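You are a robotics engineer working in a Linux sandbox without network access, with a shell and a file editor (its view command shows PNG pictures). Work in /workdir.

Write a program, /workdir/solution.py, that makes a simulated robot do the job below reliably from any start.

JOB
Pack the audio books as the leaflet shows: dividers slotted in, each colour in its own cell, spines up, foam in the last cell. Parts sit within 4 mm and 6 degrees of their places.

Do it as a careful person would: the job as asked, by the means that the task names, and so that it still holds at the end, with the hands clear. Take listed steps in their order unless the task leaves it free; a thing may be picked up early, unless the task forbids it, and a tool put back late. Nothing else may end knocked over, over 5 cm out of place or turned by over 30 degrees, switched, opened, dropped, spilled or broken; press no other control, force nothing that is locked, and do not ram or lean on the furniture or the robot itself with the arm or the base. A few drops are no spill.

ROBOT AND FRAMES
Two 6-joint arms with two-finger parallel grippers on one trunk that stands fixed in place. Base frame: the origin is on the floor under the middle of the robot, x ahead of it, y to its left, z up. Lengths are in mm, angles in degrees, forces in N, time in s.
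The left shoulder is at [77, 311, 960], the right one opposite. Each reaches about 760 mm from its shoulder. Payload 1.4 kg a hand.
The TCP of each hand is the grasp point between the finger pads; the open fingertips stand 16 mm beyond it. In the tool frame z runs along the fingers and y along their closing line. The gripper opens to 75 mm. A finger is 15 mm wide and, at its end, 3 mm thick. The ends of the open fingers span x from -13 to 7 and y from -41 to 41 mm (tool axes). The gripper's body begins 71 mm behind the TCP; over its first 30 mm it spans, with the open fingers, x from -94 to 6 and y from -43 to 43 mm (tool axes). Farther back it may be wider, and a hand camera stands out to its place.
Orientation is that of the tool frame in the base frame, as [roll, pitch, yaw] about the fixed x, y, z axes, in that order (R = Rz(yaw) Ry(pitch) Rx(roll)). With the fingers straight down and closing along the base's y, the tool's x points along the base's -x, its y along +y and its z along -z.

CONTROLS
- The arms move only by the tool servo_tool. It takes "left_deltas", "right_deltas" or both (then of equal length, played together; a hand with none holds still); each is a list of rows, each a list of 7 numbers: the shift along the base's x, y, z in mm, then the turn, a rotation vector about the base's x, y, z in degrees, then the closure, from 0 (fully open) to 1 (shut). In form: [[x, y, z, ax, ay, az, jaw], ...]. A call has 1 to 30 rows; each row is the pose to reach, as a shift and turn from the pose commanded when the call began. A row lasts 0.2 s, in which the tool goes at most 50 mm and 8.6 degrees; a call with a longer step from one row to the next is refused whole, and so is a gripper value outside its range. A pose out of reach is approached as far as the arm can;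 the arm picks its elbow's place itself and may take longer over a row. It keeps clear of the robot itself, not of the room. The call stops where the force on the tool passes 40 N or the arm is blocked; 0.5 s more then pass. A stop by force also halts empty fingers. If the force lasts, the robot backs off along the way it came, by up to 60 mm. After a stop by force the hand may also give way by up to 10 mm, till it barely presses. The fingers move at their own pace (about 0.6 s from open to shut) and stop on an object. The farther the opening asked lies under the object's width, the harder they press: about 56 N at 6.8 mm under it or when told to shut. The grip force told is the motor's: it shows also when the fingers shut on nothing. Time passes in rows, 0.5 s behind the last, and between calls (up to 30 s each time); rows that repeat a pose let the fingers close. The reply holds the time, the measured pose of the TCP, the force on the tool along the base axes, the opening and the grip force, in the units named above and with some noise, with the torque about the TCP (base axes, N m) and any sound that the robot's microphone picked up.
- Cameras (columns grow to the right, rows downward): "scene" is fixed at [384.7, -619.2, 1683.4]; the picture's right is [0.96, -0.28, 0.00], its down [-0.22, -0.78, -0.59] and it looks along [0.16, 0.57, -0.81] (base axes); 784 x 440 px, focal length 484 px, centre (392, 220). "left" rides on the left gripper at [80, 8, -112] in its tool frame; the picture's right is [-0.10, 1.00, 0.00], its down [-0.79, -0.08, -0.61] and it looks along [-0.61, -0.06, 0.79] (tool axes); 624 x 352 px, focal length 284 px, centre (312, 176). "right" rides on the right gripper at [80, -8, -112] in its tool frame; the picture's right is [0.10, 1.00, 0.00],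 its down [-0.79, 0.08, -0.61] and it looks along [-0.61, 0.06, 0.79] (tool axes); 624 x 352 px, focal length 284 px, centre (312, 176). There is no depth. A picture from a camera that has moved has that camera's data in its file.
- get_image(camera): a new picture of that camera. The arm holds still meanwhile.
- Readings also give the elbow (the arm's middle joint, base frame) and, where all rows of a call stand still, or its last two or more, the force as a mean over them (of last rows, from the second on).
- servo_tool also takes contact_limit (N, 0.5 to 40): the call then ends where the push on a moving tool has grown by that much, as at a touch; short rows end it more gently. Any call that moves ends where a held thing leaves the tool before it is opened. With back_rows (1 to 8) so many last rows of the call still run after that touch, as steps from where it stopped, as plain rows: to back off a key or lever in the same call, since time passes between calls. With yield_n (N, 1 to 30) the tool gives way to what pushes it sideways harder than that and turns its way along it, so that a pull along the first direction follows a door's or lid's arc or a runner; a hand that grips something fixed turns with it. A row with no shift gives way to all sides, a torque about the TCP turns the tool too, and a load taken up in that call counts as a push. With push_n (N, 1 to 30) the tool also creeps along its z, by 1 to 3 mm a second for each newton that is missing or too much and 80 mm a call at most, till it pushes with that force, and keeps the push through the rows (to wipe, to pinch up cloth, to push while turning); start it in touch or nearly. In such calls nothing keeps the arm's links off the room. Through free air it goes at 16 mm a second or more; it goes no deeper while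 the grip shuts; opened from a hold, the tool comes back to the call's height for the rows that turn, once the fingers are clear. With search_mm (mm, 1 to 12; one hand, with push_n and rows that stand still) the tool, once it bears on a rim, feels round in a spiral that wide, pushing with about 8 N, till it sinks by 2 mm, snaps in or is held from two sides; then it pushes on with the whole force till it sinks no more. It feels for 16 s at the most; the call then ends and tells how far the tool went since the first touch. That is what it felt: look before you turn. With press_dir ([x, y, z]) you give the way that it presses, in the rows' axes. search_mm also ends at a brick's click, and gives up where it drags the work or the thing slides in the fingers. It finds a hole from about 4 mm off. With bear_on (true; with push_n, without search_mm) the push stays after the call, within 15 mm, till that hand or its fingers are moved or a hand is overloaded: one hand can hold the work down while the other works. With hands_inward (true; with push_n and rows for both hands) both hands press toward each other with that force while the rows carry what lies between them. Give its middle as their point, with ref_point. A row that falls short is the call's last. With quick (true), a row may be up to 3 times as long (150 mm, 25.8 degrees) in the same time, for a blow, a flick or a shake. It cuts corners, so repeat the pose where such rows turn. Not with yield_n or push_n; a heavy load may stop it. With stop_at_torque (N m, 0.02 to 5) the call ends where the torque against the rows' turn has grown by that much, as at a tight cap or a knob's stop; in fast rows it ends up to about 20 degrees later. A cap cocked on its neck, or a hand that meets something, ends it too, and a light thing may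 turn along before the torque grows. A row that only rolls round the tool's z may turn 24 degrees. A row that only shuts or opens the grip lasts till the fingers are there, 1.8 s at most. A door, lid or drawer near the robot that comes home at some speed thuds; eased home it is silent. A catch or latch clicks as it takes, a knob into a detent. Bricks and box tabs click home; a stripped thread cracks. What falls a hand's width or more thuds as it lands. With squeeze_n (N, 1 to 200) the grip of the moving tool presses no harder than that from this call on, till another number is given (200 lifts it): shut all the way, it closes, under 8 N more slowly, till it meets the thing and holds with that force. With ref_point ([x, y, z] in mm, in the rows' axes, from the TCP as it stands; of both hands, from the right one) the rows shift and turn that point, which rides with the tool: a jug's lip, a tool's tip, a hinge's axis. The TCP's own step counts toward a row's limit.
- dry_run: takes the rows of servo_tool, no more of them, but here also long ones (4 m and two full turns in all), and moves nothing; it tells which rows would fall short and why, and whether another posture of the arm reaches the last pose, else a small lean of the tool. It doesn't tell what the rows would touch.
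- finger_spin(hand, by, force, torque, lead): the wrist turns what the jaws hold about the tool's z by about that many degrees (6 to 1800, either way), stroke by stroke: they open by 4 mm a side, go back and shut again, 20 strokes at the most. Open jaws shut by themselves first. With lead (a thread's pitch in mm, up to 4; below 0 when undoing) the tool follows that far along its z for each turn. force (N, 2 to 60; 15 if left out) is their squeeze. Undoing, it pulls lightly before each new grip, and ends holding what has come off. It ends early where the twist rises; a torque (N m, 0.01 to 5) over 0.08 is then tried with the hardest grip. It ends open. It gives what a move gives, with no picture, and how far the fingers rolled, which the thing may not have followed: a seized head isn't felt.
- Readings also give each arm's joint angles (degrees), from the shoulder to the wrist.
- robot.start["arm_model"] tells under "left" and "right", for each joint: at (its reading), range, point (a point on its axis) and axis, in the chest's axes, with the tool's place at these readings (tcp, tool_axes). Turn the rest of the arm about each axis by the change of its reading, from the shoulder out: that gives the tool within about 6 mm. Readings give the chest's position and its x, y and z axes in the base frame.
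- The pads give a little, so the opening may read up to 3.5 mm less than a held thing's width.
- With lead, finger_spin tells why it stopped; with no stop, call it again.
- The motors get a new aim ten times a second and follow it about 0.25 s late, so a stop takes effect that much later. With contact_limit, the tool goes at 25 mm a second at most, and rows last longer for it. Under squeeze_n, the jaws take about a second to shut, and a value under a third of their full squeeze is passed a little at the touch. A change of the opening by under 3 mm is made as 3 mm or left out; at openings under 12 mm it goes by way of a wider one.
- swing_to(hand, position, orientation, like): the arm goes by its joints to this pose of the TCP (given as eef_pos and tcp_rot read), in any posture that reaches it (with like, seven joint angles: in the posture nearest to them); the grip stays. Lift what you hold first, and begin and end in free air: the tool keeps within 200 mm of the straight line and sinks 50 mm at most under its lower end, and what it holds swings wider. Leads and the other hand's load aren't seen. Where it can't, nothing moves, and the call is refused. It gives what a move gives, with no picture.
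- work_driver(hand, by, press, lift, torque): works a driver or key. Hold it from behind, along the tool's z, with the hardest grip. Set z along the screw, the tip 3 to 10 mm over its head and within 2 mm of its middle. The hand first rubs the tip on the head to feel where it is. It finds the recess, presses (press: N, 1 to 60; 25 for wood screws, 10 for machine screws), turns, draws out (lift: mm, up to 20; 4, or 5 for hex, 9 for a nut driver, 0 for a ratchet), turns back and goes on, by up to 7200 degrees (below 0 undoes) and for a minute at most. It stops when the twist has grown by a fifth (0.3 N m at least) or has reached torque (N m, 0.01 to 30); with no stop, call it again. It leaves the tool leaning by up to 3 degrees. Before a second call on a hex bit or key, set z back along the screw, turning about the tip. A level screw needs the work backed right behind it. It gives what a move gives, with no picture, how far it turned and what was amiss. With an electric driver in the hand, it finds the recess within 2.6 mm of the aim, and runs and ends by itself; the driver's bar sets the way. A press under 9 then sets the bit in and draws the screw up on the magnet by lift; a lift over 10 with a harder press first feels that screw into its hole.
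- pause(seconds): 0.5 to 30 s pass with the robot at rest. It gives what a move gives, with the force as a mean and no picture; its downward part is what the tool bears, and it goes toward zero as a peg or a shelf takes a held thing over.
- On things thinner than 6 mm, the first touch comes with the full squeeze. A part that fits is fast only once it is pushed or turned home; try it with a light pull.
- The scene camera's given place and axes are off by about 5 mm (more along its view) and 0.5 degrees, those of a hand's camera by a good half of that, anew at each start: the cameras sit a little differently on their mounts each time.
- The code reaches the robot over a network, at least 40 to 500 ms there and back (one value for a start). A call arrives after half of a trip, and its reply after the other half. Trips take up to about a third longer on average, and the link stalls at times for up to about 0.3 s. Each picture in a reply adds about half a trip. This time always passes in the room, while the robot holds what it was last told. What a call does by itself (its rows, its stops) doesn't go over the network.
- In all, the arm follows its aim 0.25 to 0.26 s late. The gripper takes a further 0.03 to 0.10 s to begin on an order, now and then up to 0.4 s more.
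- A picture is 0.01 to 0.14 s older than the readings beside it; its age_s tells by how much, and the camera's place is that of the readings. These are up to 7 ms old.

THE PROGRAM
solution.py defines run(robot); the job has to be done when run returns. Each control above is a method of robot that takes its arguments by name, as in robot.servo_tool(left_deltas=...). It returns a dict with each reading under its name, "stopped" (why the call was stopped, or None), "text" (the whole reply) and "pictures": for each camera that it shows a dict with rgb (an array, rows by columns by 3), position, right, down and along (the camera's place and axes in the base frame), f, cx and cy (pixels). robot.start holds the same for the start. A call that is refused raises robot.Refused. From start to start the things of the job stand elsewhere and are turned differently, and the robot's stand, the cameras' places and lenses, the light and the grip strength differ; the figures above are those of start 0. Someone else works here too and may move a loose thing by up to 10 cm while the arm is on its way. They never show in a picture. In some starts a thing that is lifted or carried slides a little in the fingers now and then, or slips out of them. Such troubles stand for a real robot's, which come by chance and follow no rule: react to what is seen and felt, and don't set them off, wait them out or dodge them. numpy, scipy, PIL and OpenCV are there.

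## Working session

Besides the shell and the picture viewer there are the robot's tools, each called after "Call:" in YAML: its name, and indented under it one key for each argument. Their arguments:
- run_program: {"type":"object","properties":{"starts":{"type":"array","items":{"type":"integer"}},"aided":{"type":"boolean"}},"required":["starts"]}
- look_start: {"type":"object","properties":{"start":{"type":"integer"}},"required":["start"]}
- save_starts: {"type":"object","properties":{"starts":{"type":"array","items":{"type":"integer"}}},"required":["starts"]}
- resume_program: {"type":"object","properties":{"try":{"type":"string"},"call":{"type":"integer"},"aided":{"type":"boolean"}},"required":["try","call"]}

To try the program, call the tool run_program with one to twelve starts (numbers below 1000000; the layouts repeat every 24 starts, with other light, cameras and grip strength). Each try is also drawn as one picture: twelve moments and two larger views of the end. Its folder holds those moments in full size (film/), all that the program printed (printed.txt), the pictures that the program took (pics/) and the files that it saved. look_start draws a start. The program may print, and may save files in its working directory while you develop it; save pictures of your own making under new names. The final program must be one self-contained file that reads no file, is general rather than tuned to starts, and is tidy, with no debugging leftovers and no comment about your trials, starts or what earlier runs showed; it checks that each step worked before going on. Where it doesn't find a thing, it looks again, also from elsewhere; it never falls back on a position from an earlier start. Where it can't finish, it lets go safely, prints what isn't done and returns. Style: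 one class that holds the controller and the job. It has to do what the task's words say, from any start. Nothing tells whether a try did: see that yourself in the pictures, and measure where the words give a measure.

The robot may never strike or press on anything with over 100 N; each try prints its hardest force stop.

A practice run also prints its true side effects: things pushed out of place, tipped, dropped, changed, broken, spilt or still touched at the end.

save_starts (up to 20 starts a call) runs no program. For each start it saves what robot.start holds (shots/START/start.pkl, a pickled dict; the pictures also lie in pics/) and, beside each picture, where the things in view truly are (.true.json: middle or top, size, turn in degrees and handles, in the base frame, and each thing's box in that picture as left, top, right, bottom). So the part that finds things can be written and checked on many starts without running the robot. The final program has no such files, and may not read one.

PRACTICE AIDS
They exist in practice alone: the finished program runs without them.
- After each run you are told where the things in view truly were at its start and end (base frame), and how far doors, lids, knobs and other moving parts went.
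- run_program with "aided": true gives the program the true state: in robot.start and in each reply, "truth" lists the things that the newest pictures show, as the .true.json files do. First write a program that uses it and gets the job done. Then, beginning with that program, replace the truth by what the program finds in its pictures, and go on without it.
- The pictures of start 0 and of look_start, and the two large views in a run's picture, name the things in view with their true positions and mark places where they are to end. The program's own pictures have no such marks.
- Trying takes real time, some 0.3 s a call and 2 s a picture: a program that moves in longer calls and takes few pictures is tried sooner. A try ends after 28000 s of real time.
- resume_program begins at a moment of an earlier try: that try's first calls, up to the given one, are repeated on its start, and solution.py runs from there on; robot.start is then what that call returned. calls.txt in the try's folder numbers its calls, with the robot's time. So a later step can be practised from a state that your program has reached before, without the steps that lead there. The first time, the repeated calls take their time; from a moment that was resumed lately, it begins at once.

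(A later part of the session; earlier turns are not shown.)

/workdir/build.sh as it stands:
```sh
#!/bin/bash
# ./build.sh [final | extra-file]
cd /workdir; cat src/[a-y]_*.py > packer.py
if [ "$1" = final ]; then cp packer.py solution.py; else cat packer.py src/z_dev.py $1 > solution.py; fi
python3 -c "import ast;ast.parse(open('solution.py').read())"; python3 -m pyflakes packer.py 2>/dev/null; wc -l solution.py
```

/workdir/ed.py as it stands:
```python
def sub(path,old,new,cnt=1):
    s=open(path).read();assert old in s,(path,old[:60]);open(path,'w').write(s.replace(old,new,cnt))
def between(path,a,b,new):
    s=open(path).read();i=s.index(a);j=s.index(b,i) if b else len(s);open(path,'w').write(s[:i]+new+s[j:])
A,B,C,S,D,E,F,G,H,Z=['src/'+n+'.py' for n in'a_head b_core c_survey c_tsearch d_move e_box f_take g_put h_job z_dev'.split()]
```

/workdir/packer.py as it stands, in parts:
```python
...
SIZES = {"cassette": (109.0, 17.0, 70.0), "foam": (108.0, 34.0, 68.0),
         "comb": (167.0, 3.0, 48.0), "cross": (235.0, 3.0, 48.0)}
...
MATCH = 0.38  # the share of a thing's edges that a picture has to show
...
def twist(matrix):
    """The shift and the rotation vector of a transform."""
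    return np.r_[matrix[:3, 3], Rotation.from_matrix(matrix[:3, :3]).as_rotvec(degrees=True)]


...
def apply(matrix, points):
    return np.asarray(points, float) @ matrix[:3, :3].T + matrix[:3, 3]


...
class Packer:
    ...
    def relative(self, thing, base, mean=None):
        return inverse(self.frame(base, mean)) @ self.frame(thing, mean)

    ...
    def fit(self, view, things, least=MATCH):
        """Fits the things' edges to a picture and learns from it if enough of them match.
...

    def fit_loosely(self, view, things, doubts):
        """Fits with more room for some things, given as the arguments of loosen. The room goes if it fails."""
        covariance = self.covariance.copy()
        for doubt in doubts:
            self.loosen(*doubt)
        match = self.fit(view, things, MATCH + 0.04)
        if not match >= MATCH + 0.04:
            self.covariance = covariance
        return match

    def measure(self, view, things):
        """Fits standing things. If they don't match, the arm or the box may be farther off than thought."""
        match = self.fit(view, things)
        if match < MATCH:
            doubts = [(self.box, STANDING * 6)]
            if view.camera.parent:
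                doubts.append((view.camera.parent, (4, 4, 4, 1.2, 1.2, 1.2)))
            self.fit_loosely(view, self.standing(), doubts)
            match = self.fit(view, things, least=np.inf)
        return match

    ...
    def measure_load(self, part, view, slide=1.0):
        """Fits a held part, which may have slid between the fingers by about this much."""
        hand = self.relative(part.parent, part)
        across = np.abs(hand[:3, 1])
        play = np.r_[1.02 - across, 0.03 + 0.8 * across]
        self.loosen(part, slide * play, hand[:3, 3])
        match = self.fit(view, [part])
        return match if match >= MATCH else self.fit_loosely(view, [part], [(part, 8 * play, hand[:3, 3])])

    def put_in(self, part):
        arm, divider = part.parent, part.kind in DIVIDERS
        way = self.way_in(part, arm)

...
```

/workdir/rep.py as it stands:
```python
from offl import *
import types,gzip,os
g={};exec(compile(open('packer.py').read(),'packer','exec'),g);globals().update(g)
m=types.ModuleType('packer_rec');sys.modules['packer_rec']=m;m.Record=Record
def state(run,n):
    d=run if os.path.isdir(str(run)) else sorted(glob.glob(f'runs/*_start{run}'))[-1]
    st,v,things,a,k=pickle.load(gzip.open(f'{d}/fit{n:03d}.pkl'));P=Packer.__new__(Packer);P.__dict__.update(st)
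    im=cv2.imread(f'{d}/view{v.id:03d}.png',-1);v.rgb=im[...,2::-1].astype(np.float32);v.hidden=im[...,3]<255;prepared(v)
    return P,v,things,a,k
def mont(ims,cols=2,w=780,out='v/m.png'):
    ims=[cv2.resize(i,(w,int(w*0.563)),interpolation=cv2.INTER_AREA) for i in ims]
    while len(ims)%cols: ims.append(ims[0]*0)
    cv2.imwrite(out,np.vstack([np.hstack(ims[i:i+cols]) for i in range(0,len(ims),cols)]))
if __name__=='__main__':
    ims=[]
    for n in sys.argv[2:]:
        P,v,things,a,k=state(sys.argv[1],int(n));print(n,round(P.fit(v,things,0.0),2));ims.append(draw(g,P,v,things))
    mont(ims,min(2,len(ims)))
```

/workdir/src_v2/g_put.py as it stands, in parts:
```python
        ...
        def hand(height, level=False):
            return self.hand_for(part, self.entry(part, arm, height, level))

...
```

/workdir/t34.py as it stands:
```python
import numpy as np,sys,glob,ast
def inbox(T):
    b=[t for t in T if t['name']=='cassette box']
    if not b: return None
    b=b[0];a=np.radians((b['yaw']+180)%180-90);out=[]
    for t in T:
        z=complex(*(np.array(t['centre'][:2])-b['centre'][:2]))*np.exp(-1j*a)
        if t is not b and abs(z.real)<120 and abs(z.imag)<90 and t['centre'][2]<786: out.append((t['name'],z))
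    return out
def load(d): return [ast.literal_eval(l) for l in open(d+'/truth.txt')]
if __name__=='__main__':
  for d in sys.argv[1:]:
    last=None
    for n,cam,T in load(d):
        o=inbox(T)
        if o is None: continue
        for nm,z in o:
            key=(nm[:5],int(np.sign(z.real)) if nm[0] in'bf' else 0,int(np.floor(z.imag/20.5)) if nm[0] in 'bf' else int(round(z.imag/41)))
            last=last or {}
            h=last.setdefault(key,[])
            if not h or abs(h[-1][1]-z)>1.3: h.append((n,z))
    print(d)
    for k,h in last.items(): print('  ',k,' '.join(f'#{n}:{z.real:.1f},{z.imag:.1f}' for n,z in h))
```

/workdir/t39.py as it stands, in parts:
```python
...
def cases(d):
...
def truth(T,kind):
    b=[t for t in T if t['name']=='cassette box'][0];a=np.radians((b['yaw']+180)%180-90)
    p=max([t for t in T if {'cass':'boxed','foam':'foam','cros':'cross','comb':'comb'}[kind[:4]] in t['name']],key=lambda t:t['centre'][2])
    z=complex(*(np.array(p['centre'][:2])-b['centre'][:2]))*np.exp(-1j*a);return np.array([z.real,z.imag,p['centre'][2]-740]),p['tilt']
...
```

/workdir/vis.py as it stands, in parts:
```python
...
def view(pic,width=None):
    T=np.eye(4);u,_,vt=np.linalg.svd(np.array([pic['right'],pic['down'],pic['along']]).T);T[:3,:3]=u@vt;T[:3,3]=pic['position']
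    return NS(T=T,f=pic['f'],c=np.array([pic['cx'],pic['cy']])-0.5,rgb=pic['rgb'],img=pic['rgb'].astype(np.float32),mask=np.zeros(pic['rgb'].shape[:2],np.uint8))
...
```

```bash
cd /workdir && python3 - <<'EOF'
from ed import *
sub(G,'''        match = self.fit(view, [part])
        return match if match >= MATCH else self.fit_loosely(view, [part], [(part, 8 * play, hand[:3, 3])])
''','''        match = self.fit(view, [part])
        for far in (8, 18):
            if match < MATCH + 0.04 * (far > 8):
                match = self.fit_loosely(view, [part], [(part, far * play, hand[:3, 3])])
        return match
''',1)
EOF
./build.sh >/dev/null; cat > t40.py <<'EOF'
from rep import *
from t39 import cases,truth
np.set_printoptions(precision=1,suppress=True,linewidth=180)
import time
for d in sys.argv[1:]:
  for F,f,n,T in cases(d):
    if len(F)>2 and any(float(a[6][2:])<0.42 and a[4]==b[4] for b,a in zip(F,F[1:])):
        cams=[];[cams.append(x) for x in F if x[4] not in [c[4] for c in cams]]
        P,vo,things,a,k=state(d,int(cams[0][1]));P2,vs,*_=state(d,int(cams[1][1]));part=things[0]
        vs.camera=[a_.camera for a_ in P.arms if a_.name==vs.camera.name][0]
        t0=time.time();ms=[P.measure_load(part,v,0) for v in(vo,vs)];err=''
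        try:
            t,tl=truth(T,part.kind)
            if t[2]>50: err=apply(P.relative(part,P.box),(0,0,SIZES[part.kind][2]/2))-t
        except Exception: pass
        new=twist(P.relative(part.parent,part))[[0,2,4]];ch=np.abs(new-f[2][[0,2,4]]);ch[2]=min(ch[2],abs(360-ch[2]))
        print(d[5:],n,part.kind,[float(x[6][2:]) for x in F],np.round(ms,2).tolist(),f[2][[0,2,4]],new,err,'%.1fs'%(time.time()-t0),'<<<'*int(ch.max()>2.5),flush=True)
EOF
(python3 t40.py runs/044_start4* runs/042_start4* > v/a.txt 2>&1 &  python3 t40.py runs/043_start4* runs/040_start4*> v/b.txt 2>&1; wait); cat v/a.txt v/b.txt | wc -l;  cat v/a.txt v/b.txt | grep -e '<<<' -e Error | cut -c1-200
```

```text
73
044_start456 512 foam [0.25, 0.37, 0.5] [0.46, 0.51] [-31.8  61.5 144.6] [-30.8  60.9 149.7]  0.8s <<<
044_start456 518 foam [0.27, 0.36, 0.55] [0.56, 0.57] [-32.2  62.2 145. ] [-30.4  64.  149.7]  1.3s <<<
044_start460 686 foam [0.3, 0.36, 0.45] [0.66, 0.46] [ -5.   68.4 167.1] [-13.7 138.6 158.3]  0.7s <<<
044_start460 698 foam [0.3, 0.37, 0.42] [0.56, 0.32] [ -4.2  70.8 167.1] [-23.7 100.  168.9]  1.3s <<<
044_start461 532 foam [0.36, 0.35, 0.4] [0.52, 0.44] [ -7.3  56.1 166.8] [ -2.8  70.3 171. ]  0.7s <<<
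044_start461 544 foam [0.22, 0.4, 0.37, 0.45] [0.53, 0.53] [ -2.4  57.6 172. ] [ -1.3  69.8 173.2]  1.5s <<<
044_start463 543 foam [0.36, 0.37, 0.46] [0.49, 0.41] [ -0.5  66.9 175.9] [  -8.2   84.9 -173.2]  2.1s <<<
044_start464 541 foam [0.3, 0.33, 0.39] [0.59, 0.35] [-26.6  65.3 151. ] [-67.2  83.  151.1]  0.5s <<<
044_start465 510 foam [0.28, 0.33, 0.41] [0.34, 0.45] [-34.6  65.2 141.8] [-34.5  61.5 141.8]  1.7s <<<
044_start475 350 cassette [0.67, 0.26, 0.32] [0.67, 0.6] [ -0.4  62.7 175. ] [  1.6  86.6 174.8] [ 0.5 -0.9  0.9] 0.8s <<<
044_start475 355 cassette [0.56, 0.26, 0.4] [0.56, 0.63] [ -0.7  62.7 175.9] [   4.6   84.9 -173. ] [ 1.1 -0.5  1.3] 1.3s <<<
044_start475 359 cassette [0.58, 0.15, 0.33] [0.58, 0.57] [ -1.1  63.3 176.2] [   5.9   85.3 -173.1] [ 0.3 -1.1 -0.1] 0.5s <<<
044_start475 366 cassette [0.59, 0.27, 0.38] [0.59, 0.54] [ -0.5  63.3 175.6] [   4.6   76.3 -170.5] [-1.8 -1.2  8.8] 1.3s <<<
044_start475 370 cassette [0.63, 0.18, 0.3] [0.63, 0.64] [ -0.9  62.2 177. ] [   7.8   85.3 -171. ] [-0.1 -0.8 -0.1] 0.6s <<<
044_start475 378 cassette [0.65, 0.22, 0.39] [0.65, 0.65] [ -0.9  61.9 177.7] [   5.2   84.8 -168.8] [ 1.7 -0.   1. ] 1.0s <<<
044_start475 385 cassette [0.42, 0.13, 0.3] [0.67, 0.31] [ -1.3  59.  177. ] [ -5.7  47.2 177. ] [-14.7   0.3  37.4] 1.6s <<<
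044_start475 657 foam [0.24, 0.29, 0.6] [0.45, 0.55] [-12.8  69.9 162.2] [-12.   65.5 158.3]  0.9s <<<
042_start432 527 foam [0.29, 0.33, 0.54] [0.58, 0.42] [-33.7  58.9 146.5] [-43.1 122.8 138.4]  1.8s <<<
042_start432 531 foam [0.27, 0.24, 0.45] [0.43, 0.47] [-32.2  59.5 147.2] [-59.1  66.6 146.3]  0.5s <<<
042_start432 537 foam [0.25, 0.29, 0.58] [0.49, 0.48] [-32.2  62.  146.4] [-53.1  50.9 151.1]  0.7s <<<
042_start434 591 foam [0.21, 0.41, 0.46] [0.58, 0.6] [ -2.   60.2 173.6] [ -2.2  41.6 172. ]  0.3s <<<
042_start435 562 foam [0.24, 0.0, 0.53] [0.81, 0.41] [-35.1  55.7 136. ] [-74.1  59.8 128.6]  0.8s <<<
042_start436 526 foam [0.26, 0.34, 0.43] [0.61, 0.4] [ -4.8  64.2 167.7] [-24.4  93.9 166.6]  2.0s <<<
042_start437 564 foam [0.31, 0.4, 0.55] [0.44, 0.62] [ -1.4  68.8 176.4] [ -0.7  65.3 176.4]  0.6s <<<
042_start442 581 foam [0.3, 0.5, 0.15, 0.3] [0.5, 0.47] [  -7.4   83.9 -179.8] [ -2.6  57.9 173.8]  0.3s <<<
042_start443 525 foam [0.14, 0.31, 0.6] [0.52, 0.63] [  0.5  62.6 174.2] [ -0.5  55.9 173.3]  0.2s <<<
043_start444 503 foam [0.32, 0.22, 0.35, 0.5] [0.7, 0.44] [-31.9  58.2 146.2] [-78.3  62.2 138.9]  0.7s <<<
043_start450 526 foam [0.33, 0.41, 0.55] [0.51, 0.43] [-35.2  67.5 144.1] [-42.4  61.7 139.6]  0.5s <<<
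043_start452 599 foam [0.31, 0.32, 0.44] [0.47, 0.41] [  1.8  67.2 175.1] [-13.4  93.8 170.8]  1.4s <<<
040_start422 597 foam [0.19, 0.27, 0.55] [0.59, 0.42] [-33.3  61.8 147.6] [-40.2  98.  138.9]  1.6s <<<
040_start424 558 foam [0.26, 0.27, 0.48] [0.56, 0.27] [-40.2  63.8 136.9] [-75.1  85.3 148.1]  1.7s <<<
040_start424 565 foam [0.26, 0.31, 0.51] [0.64, 0.36] [-40.5  64.5 136.5] [-73.9  87.5 148.2]  1.7s <<<
040_start425 557 foam [0.25, 0.27, 0.51] [0.43, 0.51] [-13.2  63.9 159.2] [-11.3  70.7 165.9]  0.8s <<<
040_start426 510 foam [0.09, 0.12, 0.5] [0.44, 0.32] [-33.1  65.2 145.5] [-73.2  82.5 151.9]  0.8s <<<
040_start426 514 foam [0.23, 0.25, 0.41] [0.28, 0.53] [-31.6  66.9 145.5] [-35.3  61.3 140.2]  0.6s <<<
040_start430 532 foam [0.37, 0.38, 0.53] [0.58, 0.5] [ -5.8  64.  168.5] [-14.1  69.5 159.3]  1.3s <<<
```

```bash
cd /workdir && python3 - <<'EOF'
from ed import *
sub(G,'''        for far in (8, 18):
            if match < MATCH + 0.04 * (far > 8):
                match = self.fit_loosely(view, [part], [(part, far * play, hand[:3, 3])])
        return match
''','''        if match < MATCH:
            match = self.fit_loosely(view, [part], [(part, 8 * play, hand[:3, 3])])
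        if match < MATCH + 0.04 and view.camera.parent is not part.parent:
            match = self.fit_loosely(view, [part], [(part, 18 * play, hand[:3, 3])], least=0.5)
        return match
''',1)
sub(B,'''    def fit_loosely(self, view, things, doubts):''','''    def fit_loosely(self, view, things, doubts, least=MATCH + 0.04):''',1)
sub(B,'''        match = self.fit(view, things, MATCH + 0.04)
        if not match >= MATCH + 0.04:''','''        match = self.fit(view, things, least)
        if not match >= least:''',1)
EOF
./build.sh >/dev/null; cat > t41.py <<'EOF'
from rep import *
from t39 import cases,truth
np.set_printoptions(precision=1,suppress=True,linewidth=180)
for d in sys.argv[1:]:
  done=False
  for F,f,n,T in cases(d):
    if F[0][5].startswith('foam') and f[0][2]>90 and not done:
        done=True
        cams=[];[cams.append(x) for x in F if x[4] not in [c[4] for c in cams]];out=[]
        for var in range(2):
            P,vo,things,a,k=state(d,int(cams[0][1]));P2,vs,*_=state(d,int(cams[1][1]));part=things[0]
            vs.camera=[a_.camera for a_ in P.arms if a_.name==vs.camera.name][0]
            h0=twist(P.relative(part.parent,part))[[0,2,4]]
            ms=[P.measure_load(part,v,0) for v in((vo,vs),(vs,vo))[var]]
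            out+=[np.round(ms,2).tolist(),twist(P.relative(part.parent,part))[[0,2,4]]-h0]
        print(d[5:8],d[-3:],n,h0,*out,flush=True)
EOF
(python3 t41.py runs/044_start4* runs/042_start4* > v/a.txt 2>&1 &  python3 t41.py runs/043_start4* runs/040_start4*> v/b.txt 2>&1; wait); cat v/a.txt v/b.txt | cut -c1-200
```

```text
044 456 507 [-35.   60.2 147. ] [0.41, 0.52] [ 2.5 -0.3 -2.8] [0.54, 0.37] [ 2.7  1.  -1.7]
044 457 539 [ -5.5  64.1 168.3] [0.39, 0.42] [ 0.2 -1.5  0.1] [0.64, 0.4] [ 2.5  1.6 -0.7]
044 458 596 [ -0.6  64.8 175.6] [0.42, 0.5] [2.3 2.6 0.2] [0.49, 0.42] [2.3 2.4 0.3]
044 459 561 [-36.8  66.3 136.9] [0.61, 0.49] [ 1.1 -9.3 -2.9] [0.43, 0.63] [-7.7  2.4 -3.6]
044 460 686 [ -5.1  68.3 167.7] [0.36, 0.45] [ 0.1  0.1 -0.6] [0.46, 0.36] [ 0.   0.1 -0.6]
044 461 521 [ -0.2  64.9 175.3] [0.42, 0.58] [ 0.6  2.4 -0.3] [0.58, 0.55] [   5.2   19.4 -355. ]
044 462 513 [  0.   65.6 174.9] [0.51, 0.45] [-2.4  2.5  0. ] [0.45, 0.48] [-12.2   3.1   1.9]
044 463 543 [ -1.4  64.8 175.3] [0.37, 0.46] [0.9 2.2 0.6] [0.49, 0.38] [1.2 1.9 1.2]
044 464 541 [-27.9  64.  151.2] [0.33, 0.41] [ 1.3  1.3 -0.2] [0.39, 0.33] [ 1.3  1.2 -0.3]
044 465 510 [-38.2  66.8 141.7] [0.33, 0.45] [ 3.6 -1.6  0. ] [0.46, 0.33] [ 3.6 -1.7  0. ]
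044 466 558 [ -1.1  64.5 174.9] [0.48, 0.58] [ 7.6  5.  -1.1] [0.57, 0.37] [ 5.3 -2.8 -0.2]
044 475 649 [ -3.3  66.6 167.9] [0.4, 0.51] [-9.4  2.6 -6. ] [0.5, 0.45] [-10.    5.2  -4.6]
042 432 527 [-31.3  62.3 146.7] [0.33, 0.54] [-2.4 -3.4 -0.2] [0.54, 0.31] [-2.4 -3.4 -0.2]
042 433 549 [ -7.1  65.  168.1] [0.39, 0.55] [3.5 1.7 0.1] [0.55, 0.36] [3.5 1.7 0. ]
042 434 579 [ -0.1  66.2 174.9] [0.42, 0.47] [-3.7 -7.8 -0.8] [0.48, 0.43] [-1.   1.5  0.3]
042 435 557 [-36.9  64.9 137.1] [0.6, 0.49] [ 0.8 -9.5 -2.1] [0.47, 0.58] [ 0.8 -4.  -1.4]
042 436 526 [ -6.1  64.9 168.2] [0.34, 0.43] [ 1.3 -0.7 -0.5] [0.43, 0.36] [ 1.3 -0.7 -0.5]
042 437 554 [ -0.9  64.7 175.2] [0.47, 0.61] [1.3 3.6 0.4] [0.58, 0.42] [-8.5 14.   4.2]
042 438 526 [  0.2  67.  175. ] [0.41, 0.43] [ 0.6  2.8 -0.2] [0.42, 0.42] [-1.1  5.5  0.3]
042 439 593 [ -1.4  65.7 175.1] [0.44, 0.47] [-0.5 -0.1 -0.9] [0.48, 0.41] [1.5 2.7 0.2]
042 440 500 [-32.1  68.5 146.8] [0.35, 0.55] [-0.6  0.8 -1.2] [0.53, 0.35] [-0.6  0.7 -1.2]
042 441 510 [-38.1  64.1 141.9] [0.47, 0.53] [-0.8 -2.1 -0.6] [0.7, 0.45] [ 0.7 -4.1 -1.7]
042 442 581 [  0.6  65.6 174.7] [0.5, 0.47] [  -8.    18.3 -354.5] [0.5, 0.44] [-1.3 10.9  0.6]
042 443 514 [ -1.2  60.5 175.1] [0.61, 0.5] [3.9 1.4 0.4] [0.51, 0.35] [3.5 1.8 0.2]
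043 444 503 [-34.4  65.1 146.7] [0.22, 0.5] [ 2.4 -6.9 -0.5] [0.49, 0.36] [ 2.4 -7.  -0.5]
043 445 507 [-11.8  66.2 161.9] [0.32, 0.56] [-2.4 -3.  -0.7] [0.56, 0.36] [-2.4 -3.  -0.7]
043 446 587 [-33.3  64.2 147. ] [0.51, 0.43] [-0.4 -2.6 -1. ] [0.47, 0.51] [-0.4 -0.7  1.2]
043 447 549 [-22.   63.4 156.6] [nan, 0.56] [ 0.3  0.6 -6.3] [0.56, nan] [ 0.3  0.6 -6.3]
043 448 607 [-37.2  62.8 137.3] [nan, 0.5] [ 1.3 -5.   0.1] [0.5, nan] [ 1.3 -5.   0.1]
043 449 538 [-10.3  64.7 161.8] [nan, 0.53] [-0.8  0.2  0.6] [0.53, nan] [-0.8  0.2  0.6]
043 450 521 [-33.8  63.8 147.2] [0.35, 0.5] [-1.1  2.8 -2.9] [0.44, 0.33] [-1.5  3.3 -2.5]
043 451 622 [ -5.5  65.7 168.2] [0.58, 0.46] [1.5 0.  0.4] [0.62, 0.46] [ 4.1 -0.9  0. ]
043 452 599 [ -1.   64.3 175.2] [0.32, 0.44] [ 2.8  2.9 -0. ] [0.44, 0.27] [ 2.8  2.9 -0. ]
043 453 564 [ -1.7  65.3 175.4] [0.38, 0.53] [ 1.6  2.3 -1.1] [0.52, 0.39] [ 1.6  2.3 -1.1]
043 454 515 [ -4.6  65.3 168.2] [0.3, 0.57] [1.4 2.7 0.5] [0.57, 0.34] [1.3 2.7 0.6]
043 455 560 [ -0.7  65.  175.4] [0.47, 0.52] [-0.1  5.  -1.3] [0.51, 0.49] [-0.4  0.9  0.3]
040 420 538 [-33.6  63.8 147.3] [0.42, 0.45] [ 1.8  1.2 -0.8] [0.47, 0.44] [-1.7 -0.4  0.4]
040 421 511 [-11.7  67.9 161.8] [0.41, 0.46] [ 1.3  2.3 -0.1] [0.45, 0.44] [0.9 3.2 3.5]
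040 422 597 [-34.1  65.6 147. ] [0.27, 0.55] [ 0.8 -3.8  0.6] [0.56, 0.26] [ 0.8 -3.8  0.6]
040 423 555 [-19.5  68.8 155.8] [0.46, 0.45] [-0.9  3.7 -4.5] [0.44, 0.45] [-5.3  5.5 -4.1]
040 424 558 [-40.1  62.1 137.6] [0.27, 0.48] [-0.1  1.7 -0.7] [0.48, 0.23] [-0.1  1.7 -0.7]
040 425 557 [-11.8  66.5 162. ] [0.27, 0.51] [-1.4 -2.6 -2.7] [0.6, 0.28] [0.9 0.4 0.3]
040 426 510 [-34.5  65.6 146.8] [0.12, 0.5] [ 1.4 -0.4 -1.3] [0.5, 0.12] [ 1.4 -0.4 -1.3]
040 427 522 [ -1.1  58.8 175.2] [0.52, 0.45] [ 1.9  0.5 -0.4] [0.51, 0.46] [ 4.9  1.  -0.6]
040 428 581 [ -0.6  65.5 175.1] [0.54, 0.49] [ 1.   4.4 -1. ] [0.45, 0.43] [1.2 2.6 0.5]
040 429 544 [ -6.3  67.9 168. ] [0.46, 0.42] [-1.1  1.   0.2] [0.43, 0.45] [-1.4  0.5 -0.5]
040 430 532 [ -6.8  62.1 168.3] [0.38, 0.53] [0.9 1.9 0.2] [0.53, 0.36] [0.9 1.9 0.2]
040 431 562 [ -1.7  64.  175.3] [0.28, 0.47] [3.2 1.  0.3] [0.47, 0.37] [3.2 1.  0.3]
```

```bash
cd /workdir && (python3 t40.py runs/044_start4* runs/042_start4* > v/a.txt 2>&1 &  python3 t40.py runs/043_start4* runs/040_start4*> v/b.txt 2>&1; wait); cat v/a.txt v/b.txt | wc -l;  cat v/a.txt v/b.txt | grep -e '<<<' -e Error | cut -c1-200
```

```text
73
044_start461 532 foam [0.36, 0.35, 0.4] [0.35, 0.55] [ -7.3  56.1 166.8] [  0.2  67.6 175.2]  0.6s <<<
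044_start475 350 cassette [0.67, 0.26, 0.32] [0.67, 0.6] [ -0.4  62.7 175. ] [  1.6  86.6 174.8] [ 0.5 -0.9  0.9] 0.5s <<<
044_start475 355 cassette [0.56, 0.26, 0.4] [0.56, 0.63] [ -0.7  62.7 175.9] [   4.6   84.9 -173. ] [ 1.1 -0.5  1.3] 0.6s <<<
044_start475 359 cassette [0.58, 0.15, 0.33] [0.58, 0.57] [ -1.1  63.3 176.2] [   5.9   85.3 -173.1] [ 0.3 -1.1 -0.1] 0.6s <<<
044_start475 366 cassette [0.59, 0.27, 0.38] [0.59, 0.54] [ -0.5  63.3 175.6] [   4.6   76.3 -170.5] [-1.8 -1.2  8.8] 0.4s <<<
044_start475 370 cassette [0.63, 0.18, 0.3] [0.63, 0.64] [ -0.9  62.2 177. ] [   7.8   85.3 -171. ] [-0.1 -0.8 -0.1] 0.3s <<<
044_start475 378 cassette [0.65, 0.22, 0.39] [0.65, 0.65] [ -0.9  61.9 177.7] [   5.2   84.8 -168.8] [ 1.7 -0.   1. ] 0.9s <<<
040_start426 514 foam [0.23, 0.25, 0.41] [0.25, 0.54] [-31.6  66.9 145.5] [-35.3  61.3 140.2]  0.4s <<<
```

```bash
cd /workdir && grep -B13 "hand doesn't get to" runs/044_start475/log.txt | cut -c1-110; for s in "458 red cassette doesn't go" "459 far end of the green" "460 white cassette doesn't sit"; do set -- $s; n=$1; shift; echo == $n; grep -v '^      ' runs/044_start$n/log.txt | grep -B10 -A1 "$*" | cut -c1-130; done
```

```text
      fit 364 view 158 right cassettex1 m=0.67 z=1.7
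      try [-9.9  0.  -9.5  0.1 -2.5 -0. ] [-2.  -1.4  2.7 -0.6 -0.2  0.1]
      try [-9.5  0.1 -9.1  0.1 -2.2  0.1] [-8.  -1.4 -3.4 -0.5  1.3  0. ]
      try [-9.6  0.2 -8.8  0.1 -2.   0.1] [-13.8  -1.4  -9.2  -0.5   2.7   0. ]
      try [-9.6  0.  -8.3  0.1 -1.8  0. ] [-15.   -1.5 -14.8  -0.5   3.    0. ]
      try [-9.3 -0.1 -8.   0.  -1.9  0. ] [-15.   -1.5 -15.   -0.4   3.    0. ]
      try [-9.3  0.2 -8.   0.  -1.9 -0.1] [-15.   -1.5 -15.   -0.4   3.    0. ]
      try [-9.2  0.  -8.   0.  -1.7  0. ] [-15.   -1.6 -15.   -0.4   3.    0. ]
      try [-8.9  0.  -7.9  0.  -1.8  0. ] [-15.   -1.6 -15.   -0.4   3.    0. ]
      try [-8.8  0.3 -8.   0.  -1.8 -0.1] [-15.   -1.6 -15.   -0.4   3.    0. ]
      try [-8.7 -0.4 -8.1  0.  -1.7  0. ] [-15.   -1.7 -15.   -0.4   3.    0. ]
      try [-8.5 -0.2 -8.1  0.  -1.8  0. ] [-15.   -1.7 -15.   -0.4   3.    0. ]
      try [-8.4 -0.4 -8.1  0.  -1.6  0. ] [-15.   -1.6 -15.   -0.3   3.    0. ]
Trying again: the right hand doesn't get to its place
--
   seen [  8.6 -70.2 122.9] [116.3 -70.3 139.5] in hand [ -0.4  -0.   68.7   0.  174.8  -0. ] #463
      try [ 2.1 -3.9  1.6  0.2  0.4  0.2] [  8.8  -0.2 -15.   -2.1  -0.2   0.9]
      try [ 2.1 -1.5 -0.8  0.2  0.1  0. ] [  9.1   1.7 -14.2  -2.1  -0.3   0.9]
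      try [-2.2 -0.9 -4.9 -0.2 -0.5  0.3] [  9.9   2.  -14.3  -2.   -0.4   1. ]
      try [-3.7  0.4 -8.4 -0.3 -0.6 -0.1] [  9.8   2.2 -15.   -2.1  -0.2   1. ]
      try [-3.2  0.1 -7.6 -0.2 -0.5  0.3] [  9.5   2.2 -15.   -2.1   0.1   1. ]
      try [-2.8 -1.2 -8.1 -0.1 -0.2  0. ] [  9.3   2.2 -15.   -2.2   0.3   1. ]
      try [-0.4 -1.  -5.3  0.1  0.1 -0.1] [  9.2   2.4 -15.   -2.2   0.4   1. ]
      try [-2.2 -1.3 -8.5 -0.  -0.1  0. ] [  9.4   2.6 -15.   -2.2   0.3   1. ]
      try [-2.9  0.6 -7.8 -0.1 -0.3 -0.1] [  9.5   2.9 -15.   -2.2   0.4   1. ]
      try [-3.5 -0.4 -8.6 -0.  -0.2  0.3] [  9.3   2.8 -15.   -2.2   0.4   1. ]
      try [-2.8  0.4 -9.9 -0.1 -0.2 -0.1] [  9.1   2.9 -15.   -2.3   0.5   1. ]
      try [-1.6 -1.3 -6.6  0.1  0.   0. ] [  9.1   2.8 -15.   -2.3   0.5   1. ]
Trying again: the right hand doesn't get to its place
== 458
   seen [ 7.7 58.3 51.8] [115.5  58.9  67.7] in hand [-11.8  -0.1  67.5  -0.2 162.7   0.1] #167
   glide [ 1.3 56.9 41.3] [110.3  56.6  42.5] #168
   seen [ 1.3 56.4 40.4] [110.3  56.2  41. ] in hand [-11.8  -0.1  68.6  -0.1 162.5   0.2] #170
   glide [ 4.2 52.1 22.2] [113.2  51.9  23.3] #171
   wiggle [ 5.1 52.5 24.7] [114.1  52.4  26.7] #172
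   glide [ 3.  50.7 18.9] [112.   50.9  19.3] #173
   wiggle [ 3.5 52.4 20.1] [112.5  52.7  21.2] #174
   glide [ 3.  50.7 21.7] [112.   50.5  22.6] #175
   wiggle [ 5.3 51.9 25.1] [114.3  51.6  26.9] #176
   seen [ 4.6 52.4 25.4] [113.6  52.1  26.9] in hand [-11.2  -0.2  67.7  -0.1 162.4   0.1] #178
Trying again: the red cassette doesn't go down
   glide [  5.9  51.8 127.3] [114.8  51.4 129.3] #179
== 459
INSPECT green cassette m=0.89 [1.8 0.8 2.  0.2 0.1 0. ] True #391
GRIP green cassette right at=[-12.    0.   69.4] tilt=18 lean=0 roll=0 open=36 serves=True cost=18 #391
   closed 16.4
   glide [  44.3 -170.   120.1] [ 151.7 -151.4  120.1] #398
   seen [-108.3   73.8  121.8] [ -0.2  73.8 136.4] in hand [ -9.9  -0.5  70.6   0.2 161.3   0.6] #402
   settle [-107.4   71.    84.8] [ 0.5 70.9 99.9] #404
   glide [-106.4   69.5   51.9] [ 1.3 69.  68.4] #405
   seen [-105.9   68.3   51.9] [ 1.8 68.2 68.5] in hand [-10.3  -0.5  71.    0.2 161.4   0.6] #407
   glide [-113.6   69.    43.8] [-4.6 68.6 45.3] #408
   seen [-112.5   68.6   42.7] [-3.5 68.3 44.8] in hand [-10.8  -0.5  71.6   0.3 161.7   0.6] #410
Trying again: the far end of the green cassette doesn't go in
   glide [-110.1   68.   122. ] [ -1.1  66.9 124.7] #411
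== 460
   seen [  3.5 -68.1 110.8] [111.5 -68.9 125.2] in hand [-21.1  -0.2  68.3  -0.2 156.4  -0.1] #475
   settle [  7.5 -65.7  83.4] [115.5 -65.4  97.9] #477
   glide [  7.7 -66.7  46.2] [115.6 -66.6  61.6] #478
   seen [  7.5 -66.9  46.2] [115.6 -66.6  60.4] in hand [-21.2  -0.2  68.7  -0.3 155.9   0.1] #480
   glide [  1.8 -65.9  37.3] [110.7 -65.6  38.6] #481
   seen [  0.5 -66.5  37.6] [109.5 -66.2  38.4] in hand [-20.4  -0.2  68.3  -0.3 155.7   0.1] #483
   glide [  2.7 -71.7  14.8] [111.6 -71.7  15.1] #484
   seen [  4.1 -70.9  15.1] [113.  -70.9  16.3] in hand [-20.9  -0.2  68.3  -0.3 156.2   0.2] #486
INSPECT white cassette m=0.81 [ 0.9 -3.5  5.   1.9  0.1  0.1] False #490
INSPECT white cassette m=0.81 [ 1.  -3.9  5.   1.5  0.1 -0. ] False #497
Trying again: the white cassette doesn't sit in its place
SEARCH 2 white cassette [470.5 -68.1 754.3]
```

```bash
cd /workdir && ls && cat build.sh && wc -l src/*.py && cat src/d_move.py
```

```text
an1.py
an2.py
an3.py
brief.py
build.sh
cal0.py
cal1.py
cal2.py
cal3.py
cal4.py
cal5.py
crop.py
e1.py
ed.py
ex10.py
ex11.py
ex12.py
ex13.py
ex2.py
ex3.py
ex4.py
ex5.py
ex6.py
ex7.py
ex8.py
ex9.py
exlib.py
fin.py
geo0.py
kin.py
lint.py
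mont.py
offl.py
packer.py
pics
plot.py
rect.py
rep.py
runs
s3.sh
shots
sol_keep.py
solution.py
src
src_v1
src_v2
src_v3
src_v4
src_v5
src_v6
src_v7
start0
summ.sh
summ2.sh
t1.py
t10.py
t11.py
t12.py
t13.py
t14.py
t15.py
t16.py
t17.py
t18.py
t19.py
t2.py
t20.py
t21.py
t22.py
t23.py
t24.py
t25.py
t26.py
t27.py
t28.py
t29.py
t3.py
t30.py
t31.py
t32.py
t33.py
t34.py
t35.py
t36.py
t37.py
t38.py
t39.py
t4.py
t40.py
t41.py
t5.py
t6.py
t7.py
t8.py
t9.py
tol.py
top.py
tr1.txt
v
vis.py
#!/bin/bash
# ./build.sh [final | extra-file]
cd /workdir; cat src/[a-y]_*.py > packer.py
if [ "$1" = final ]; then cp packer.py solution.py; else cat packer.py src/z_dev.py $1 > solution.py; fi
python3 -c "import ast;ast.parse(open('solution.py').read())"; python3 -m pyflakes packer.py 2>/dev/null; wc -l solution.py
   374 src/a_head.py
   450 src/b_core.py
   196 src/c_survey.py
   163 src/c_tsearch.py
   254 src/d_move.py
   105 src/e_box.py
   363 src/f_take.py
   162 src/g_put.py
   120 src/h_job.py
    80 src/z_dev.py
  2267 total
    # ------------------------------------------------------------ moving

    PLAY = np.array([0.2, 0.86, 0.47, 0.36, 0.35, 0.28])  # how far a moving joint trails its command
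    SAG = np.array([0, -0.14, 0, -0.1, 0, 0])
    JITTER = np.array([0.14, 0.3, 0.6, 0.54, 0.26, 0.26])  # smaller steps get only a part of the lead

    def send(self, arm, aims, pace=40.0, rest=1, **options):
        """Runs through commanded poses in straight lines and rests some rows. Returns whether all rows were run."""
        rows, last = [], arm.command
        for aim in aims:
            step = offset(last, aim).reshape(2, 3)
            count = int(np.max(np.linalg.norm(step, axis=1) / (pace, min(6.5, pace / 2)))) + 1
            rows += [moved(last, *step * k / count) for k in range(1, count + 1)]
            last = aim
        rows += [last] * rest
        for first in range(0, len(rows), 30):
            batch, before = rows[first:first + 30], arm.reading
            reply = self.robot.servo_tool(**self.deltas(arm, batch), **options)
            for each in self.arms:
                self.take_reading(each, reply)
            arm.command = batch[-1]
            if reply["stopped"]:
                arm.command, arm.trim = arm.reading, np.zeros(6)
            load, loose = self.load(arm), "left the tool" in reply["text"]
            if load and (loose or arm.width < 0.4 * arm.held):
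                self.lose(load)
                back = (before - arm.reading)[:2, 3]
                load.place[:2, 3] += back * min(1, OVERRUN / (np.linalg.norm(back) + 1))
                raise Trouble(f"the {load.name} slipped out of the fingers")
            if loose:
                return False
            if reply["stopped"]:
                raise Trouble(f"the {arm.name} hand ran into something")
            if "as far as" in reply["text"]:
                self.anchor(arm)
                return False
        return True

    def anchor(self, arm):
        """After a row that fell short, the commanded pose isn't known. This commands one just within reach."""
        arm.command, arm.trim = moved(arm.reading, 6 * self.inward(arm, arm.reading)), np.zeros(6)
        turn = Rotation.from_matrix(arm.command[:3, :3]).as_euler("xyz", degrees=True)
        try:
            self.take_reading(arm, self.robot.swing_to(hand=arm.name, position=arm.command[:3, 3].tolist(),
                                                       orientation=turn.tolist(), like=arm.posture))
        except self.robot.Refused:
            arm.command = arm.reading

    @staticmethod
    def inward(arm, hand):
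        """The level direction from a hand's pose to its shoulder."""
        way = (arm.pivots[0] - hand[:3, 3]) * (1, 1, 0)
        return way / np.linalg.norm(way)

    @staticmethod
    def deltas(arm, poses):
        closure = np.clip(1 - arm.opening / OPENING, 0, 1)
        rows = [[*offset(arm.command, each), closure] for each in poses]
        return {arm.name + "_deltas": np.round(rows, 3).tolist()}

    def drive(self, arm, aims, pace=40.0, rest=1):
        """Takes the hand through poses as they are read. Each joint is led by as much as it trails."""
        commands, last = [], arm.reading
        for aim in aims:
            rates = self.jacobian(arm, self.solve(arm, aim)[0])
            steps = np.linalg.lstsq(rates, offset(last, aim), rcond=None)[0]
            lead = rates @ (self.SAG + self.PLAY * np.clip(steps / self.JITTER, -1, 1)) + arm.trim
            commands += [moved(each, lead[:3], lead[3:]) for each in (last, aim)]
            last = aim
        return self.send(arm, commands, pace, rest)

    def shift(self, arm, step, pace=8.0):
        self.drive(arm, [moved(arm.reading, step)], pace)

    def set_jaws(self, arm, opening, **options):
        """Opens or shuts the fingers. A part that turns between them can end the call before they are there."""
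        arm.opening = opening
        for _ in range(3):
            if self.send(arm, [arm.command], **options):
                break

    def travel(self, arm, goal, opening=OPENING, askew=0.0):
        """Goes to a true pose: up to a safe height, across (turned askew, if asked), and down.

        An empty hand takes this opening.
        """
        if not self.load(arm):
            arm.opening = opening
        start, end, aims = self.frame(arm), self.as_read(arm, goal), []
        if np.abs(offset(start, goal) * (1, 1, 0, 2, 2, 2)).max() > 22:
            ends = [self.as_read(arm, self.lifted(arm, hand)) for hand in (start, goal)]
            first, last = (self.solve(arm, aim)[0] for aim in ends)
            shares = np.linspace(0, 1, 2 + int(np.abs(last - first).max() / 30))[1:-1]
            for share in (0.1, 0.45, 0.8) if askew else shares:
                angles = first + share * (last - first)
                hand = self.true_pose(arm, angles, self.chain(arm, angles)[0], self.mean[arm.states])
                aims.append(self.as_read(arm, self.lifted(arm, moved(hand, turn=(0, 0, askew)))))
            low = [self.headroom(arm, hand) > 5 for hand in (start, goal)]
            aims = ends[:1] * int(low[0]) + aims + ends[1:] * int(low[1])
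        for skipped in range(len(aims) + 1):
            arrived = self.drive(arm, aims[skipped:] + [end], rest=5)
            if arrived or self.headroom(arm, self.frame(arm)) > 20 + SLIDE * bool(self.load(arm)):
                break
        miss = offset(arm.reading, end)
        if np.abs(miss).max() > (45 if arrived else 25):
            raise Trouble(f"the {arm.name} hand can't go where it should")
        if arrived and np.abs(miss).max() > 7:
            arm.command = moved(arm.command, -miss[:3], -miss[3:])
            self.drive(arm, [end], rest=3)

    def headroom(self, arm, hand):
        """How far this pose has to be raised for the hand and its load to pass over everything."""
        points = [apply(hand, np.vstack(hand_hulls(arm.opening)))]
        points += [apply(hand @ self.relative(part, arm), corners(part.shape)) - (0, 0, SLIDE)
                   for part in self.family(arm)[1:]]
        return CRUISE - np.vstack(points)[:, 2].min()

    def lifted(self, arm, hand):
        """This pose at the safe height or above, and as much nearer as the arm needs there."""
        return self.within_reach(arm, moved(hand, (0, 0, max(self.headroom(arm, hand), 0))), spare=2)

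    def rise(self, arm, least=0.0):
        """Goes up to the safe height, and at least this far. It goes straight as far as the arm can."""
        hand = self.frame(arm)
        height = max(self.headroom(arm, hand) + 5, least)
        if height > 5:
            self.glide(arm, [self.within_reach(arm, moved(hand, (0, 0, up)), spare=0)
                             for up in (min(0.8 * height, 50), height)], pace=12)

    def settle(self, arm, goal, across, other, point=(0, 0, 0)):
        """Corrects the hand in free air till a point of it is near its place: across the fingers, and otherwise."""
        target, scatter, trim = self.as_read(arm, goal), np.repeat((1.5, 0.3), 3), arm.trim
        for leeway in np.linspace(1, 2, 12):
            miss = np.abs(apply(inverse(target) @ arm.reading, point) - point) / (other, across, other)
            if max(miss.max(), np.abs(offset(arm.reading, target)[3:]).max() / 0.6) < leeway:
                return
            if not self.drive(arm, [target], pace=8):
                break
            step = offset(arm.reading, target)
            change = 0.7 * step - 0.5 * np.clip(step, -scatter, scatter)
            arm.trim = np.clip(arm.trim + change, -10 * scatter, 10 * scatter)
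        if np.abs(offset(arm.reading, target)).max() > 6:
            arm.trim = trim
            raise Trouble(f"the {arm.name} hand doesn't get to its place")

    def glide(self, arm, goals, pace=5.0):
        """Goes through true poses. Returns by how much the hand stays over the last one."""
        correction = self.as_read(arm, goals[-1]) @ inverse(goals[-1])
        self.drive(arm, [correction @ goal for goal in goals], pace)
        return self.frame(arm)[2, 3] - goals[-1][2, 3]

    def push(self, arm, goal, tolerance=0.0, point=(0, 0, 0), tries=4, pace=5.0):
        """Goes to a pose against resistance: each try adds to the command what is still missing."""
        target = self.as_read(arm, goal)
        for _ in range(tries):
            step = offset(arm.reading, target)
            self.send(arm, [moved(arm.command, step[:3], step[3:])], pace)
            if np.all(np.abs(apply(arm.reading, point) - apply(target, point)) < tolerance):
                break

    def wiggle(self, arm, point, shift, turn, sink):
        """Circles and turns about a point of the hand, wider and wider, while bearing down."""
        centre, aims = apply(arm.reading, point), []
        for k in range(1, 15):
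            size, angle = min(k / 10, (14 - k) / 2, 1), k * 2 * np.pi / 5
            step = (size * shift * np.cos(angle), size * shift * np.sin(angle), -sink * min(k / 3, 1))
            swivel = (0, 0, size * turn * np.sin(k * np.pi / 2))
            aims.append(pose(centre + step, swivel) @ pose(-centre) @ arm.reading)
        self.drive(arm, aims)

    def can_run(self, arm, goals):
        """Asks the robot whether the hand can pass through these true poses."""
        correction = arm.reading @ inverse(self.frame(arm))
        reply = self.robot.dry_run(**self.deltas(arm, [correction @ goal for goal in goals]))
        return "short" not in reply["text"]

    def distance(self, points, thing):
        """About how near these points come to a thing."""
        local = apply(inverse(self.frame(thing)), points)[:, None]
        return np.maximum(thing.shape[:, 0] - local, local - thing.shape[:, 1]).max(2).min(initial=np.inf)

    def room_for(self, points, ignored=None):
        """The least distance from these points to the table and to all things but one."""
        low = points[points[:, 2] < CRUISE + 30]
        return min(points[:, 2].min() - TABLE,
                   *(self.distance(low, thing) for thing in self.standing() if thing is not ignored))

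    def other(self, arm):
        return self.arms[arm is self.arms[0]]

    def nearest_arm(self, point):
        return min(self.arms, key=lambda arm: (bool(self.load(arm)), np.linalg.norm(arm.pivots[0, :2] - point[:2])))

    def within_reach(self, arm, hand, spare=6):
        """This pose in the air, drawn as much nearer as the arm needs, and lower where it is high up."""
        for _ in range(20):
            if self.joint_slack(arm, hand) > spare:
                break
            hand = moved(hand, 10 * self.inward(arm, hand) - (0, 0, 4 * (self.headroom(arm, hand) < -30)))
        return hand

    def look_from(self, arm, hand):
        self.travel(arm, self.within_reach(arm, hand))
        return self.snap(arm.camera)

    def look_at(self, arm, point, turn=0.0, distance=300.0):
        """A picture of a place, with the hand turned aside from the arm's direction."""
        x, y = point[:2] - arm.pivots[0, :2]
        tilt = np.clip((np.hypot(x, y) - 430) / 8, 0, 35) + abs(turn) / 5
        hand = hand_pose((*point[:2], TABLE + 25), np.degrees(np.arctan2(y, x)) + turn, tilt)
        hand = hand @ pose((0.42 * distance - 80, 0, 112 - 0.91 * distance))
        return self.look_from(arm, moved(hand, (0, 0, max(self.headroom(arm, hand) + 20, 0))))

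    def stand_by(self, arm, part=None, visited=None):
        """Takes a hand beside the box, from where its camera sees a face of the part that the other one packs.

        It is parked instead if the other hand is too near that post, or is about to visit a point too near it.
        """
        spot = part.spot * (1, 0.6) if part else (0, 0)
        azimuth = -arm.side * (48 if part and part.kind == "comb" else 88)
        post = pose((*apply(self.frame(self.box), (*spot, 0))[:2], TABLE), (0, 0, azimuth))
        post = self.within_reach(arm, post @ hand_pose((-228, 0, 235), 0, 32))
        busy = [self.frame(self.other(arm))[1, 3]] + ([] if visited is None else [visited[1]])
        if min(arm.side * (post[1, 3] - np.array(busy))) < 175:
            self.park(arm)
        elif np.abs(offset(self.frame(arm), post)).max() > 25:
            self.travel(arm, post)

    def park(self, arm):
        place = hand_pose((270, arm.side * 440, 1000))
        if np.abs(offset(self.frame(arm), place)).max() > 25:
            self.travel(arm, place)

    def back_off(self):
        """Takes both hands straight up, out of whatever they are in."""
        for arm in self.arms:
            if self.load(arm) is self.box is not None:
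                self.lose(self.box)
            if arm.opening == 0 and not self.load(arm):
                self.set_jaws(arm, min(max(arm.width, arm.held) + 16, OPENING))
            self.rise(arm)

    def persist(self, step, *arguments, tries=4):
        """Runs a step, and after trouble backs off and runs it again."""
        for attempt in range(1, tries + 1):
            try:
                if attempt > 1:
                    self.back_off()
                return step(*arguments)
            except (Trouble, self.robot.Refused, ValueError) as trouble:
                if attempt == tries or isinstance(trouble, Postponed):
                    raise Trouble(str(trouble)) from None
                print("Trying again:", trouble)
```

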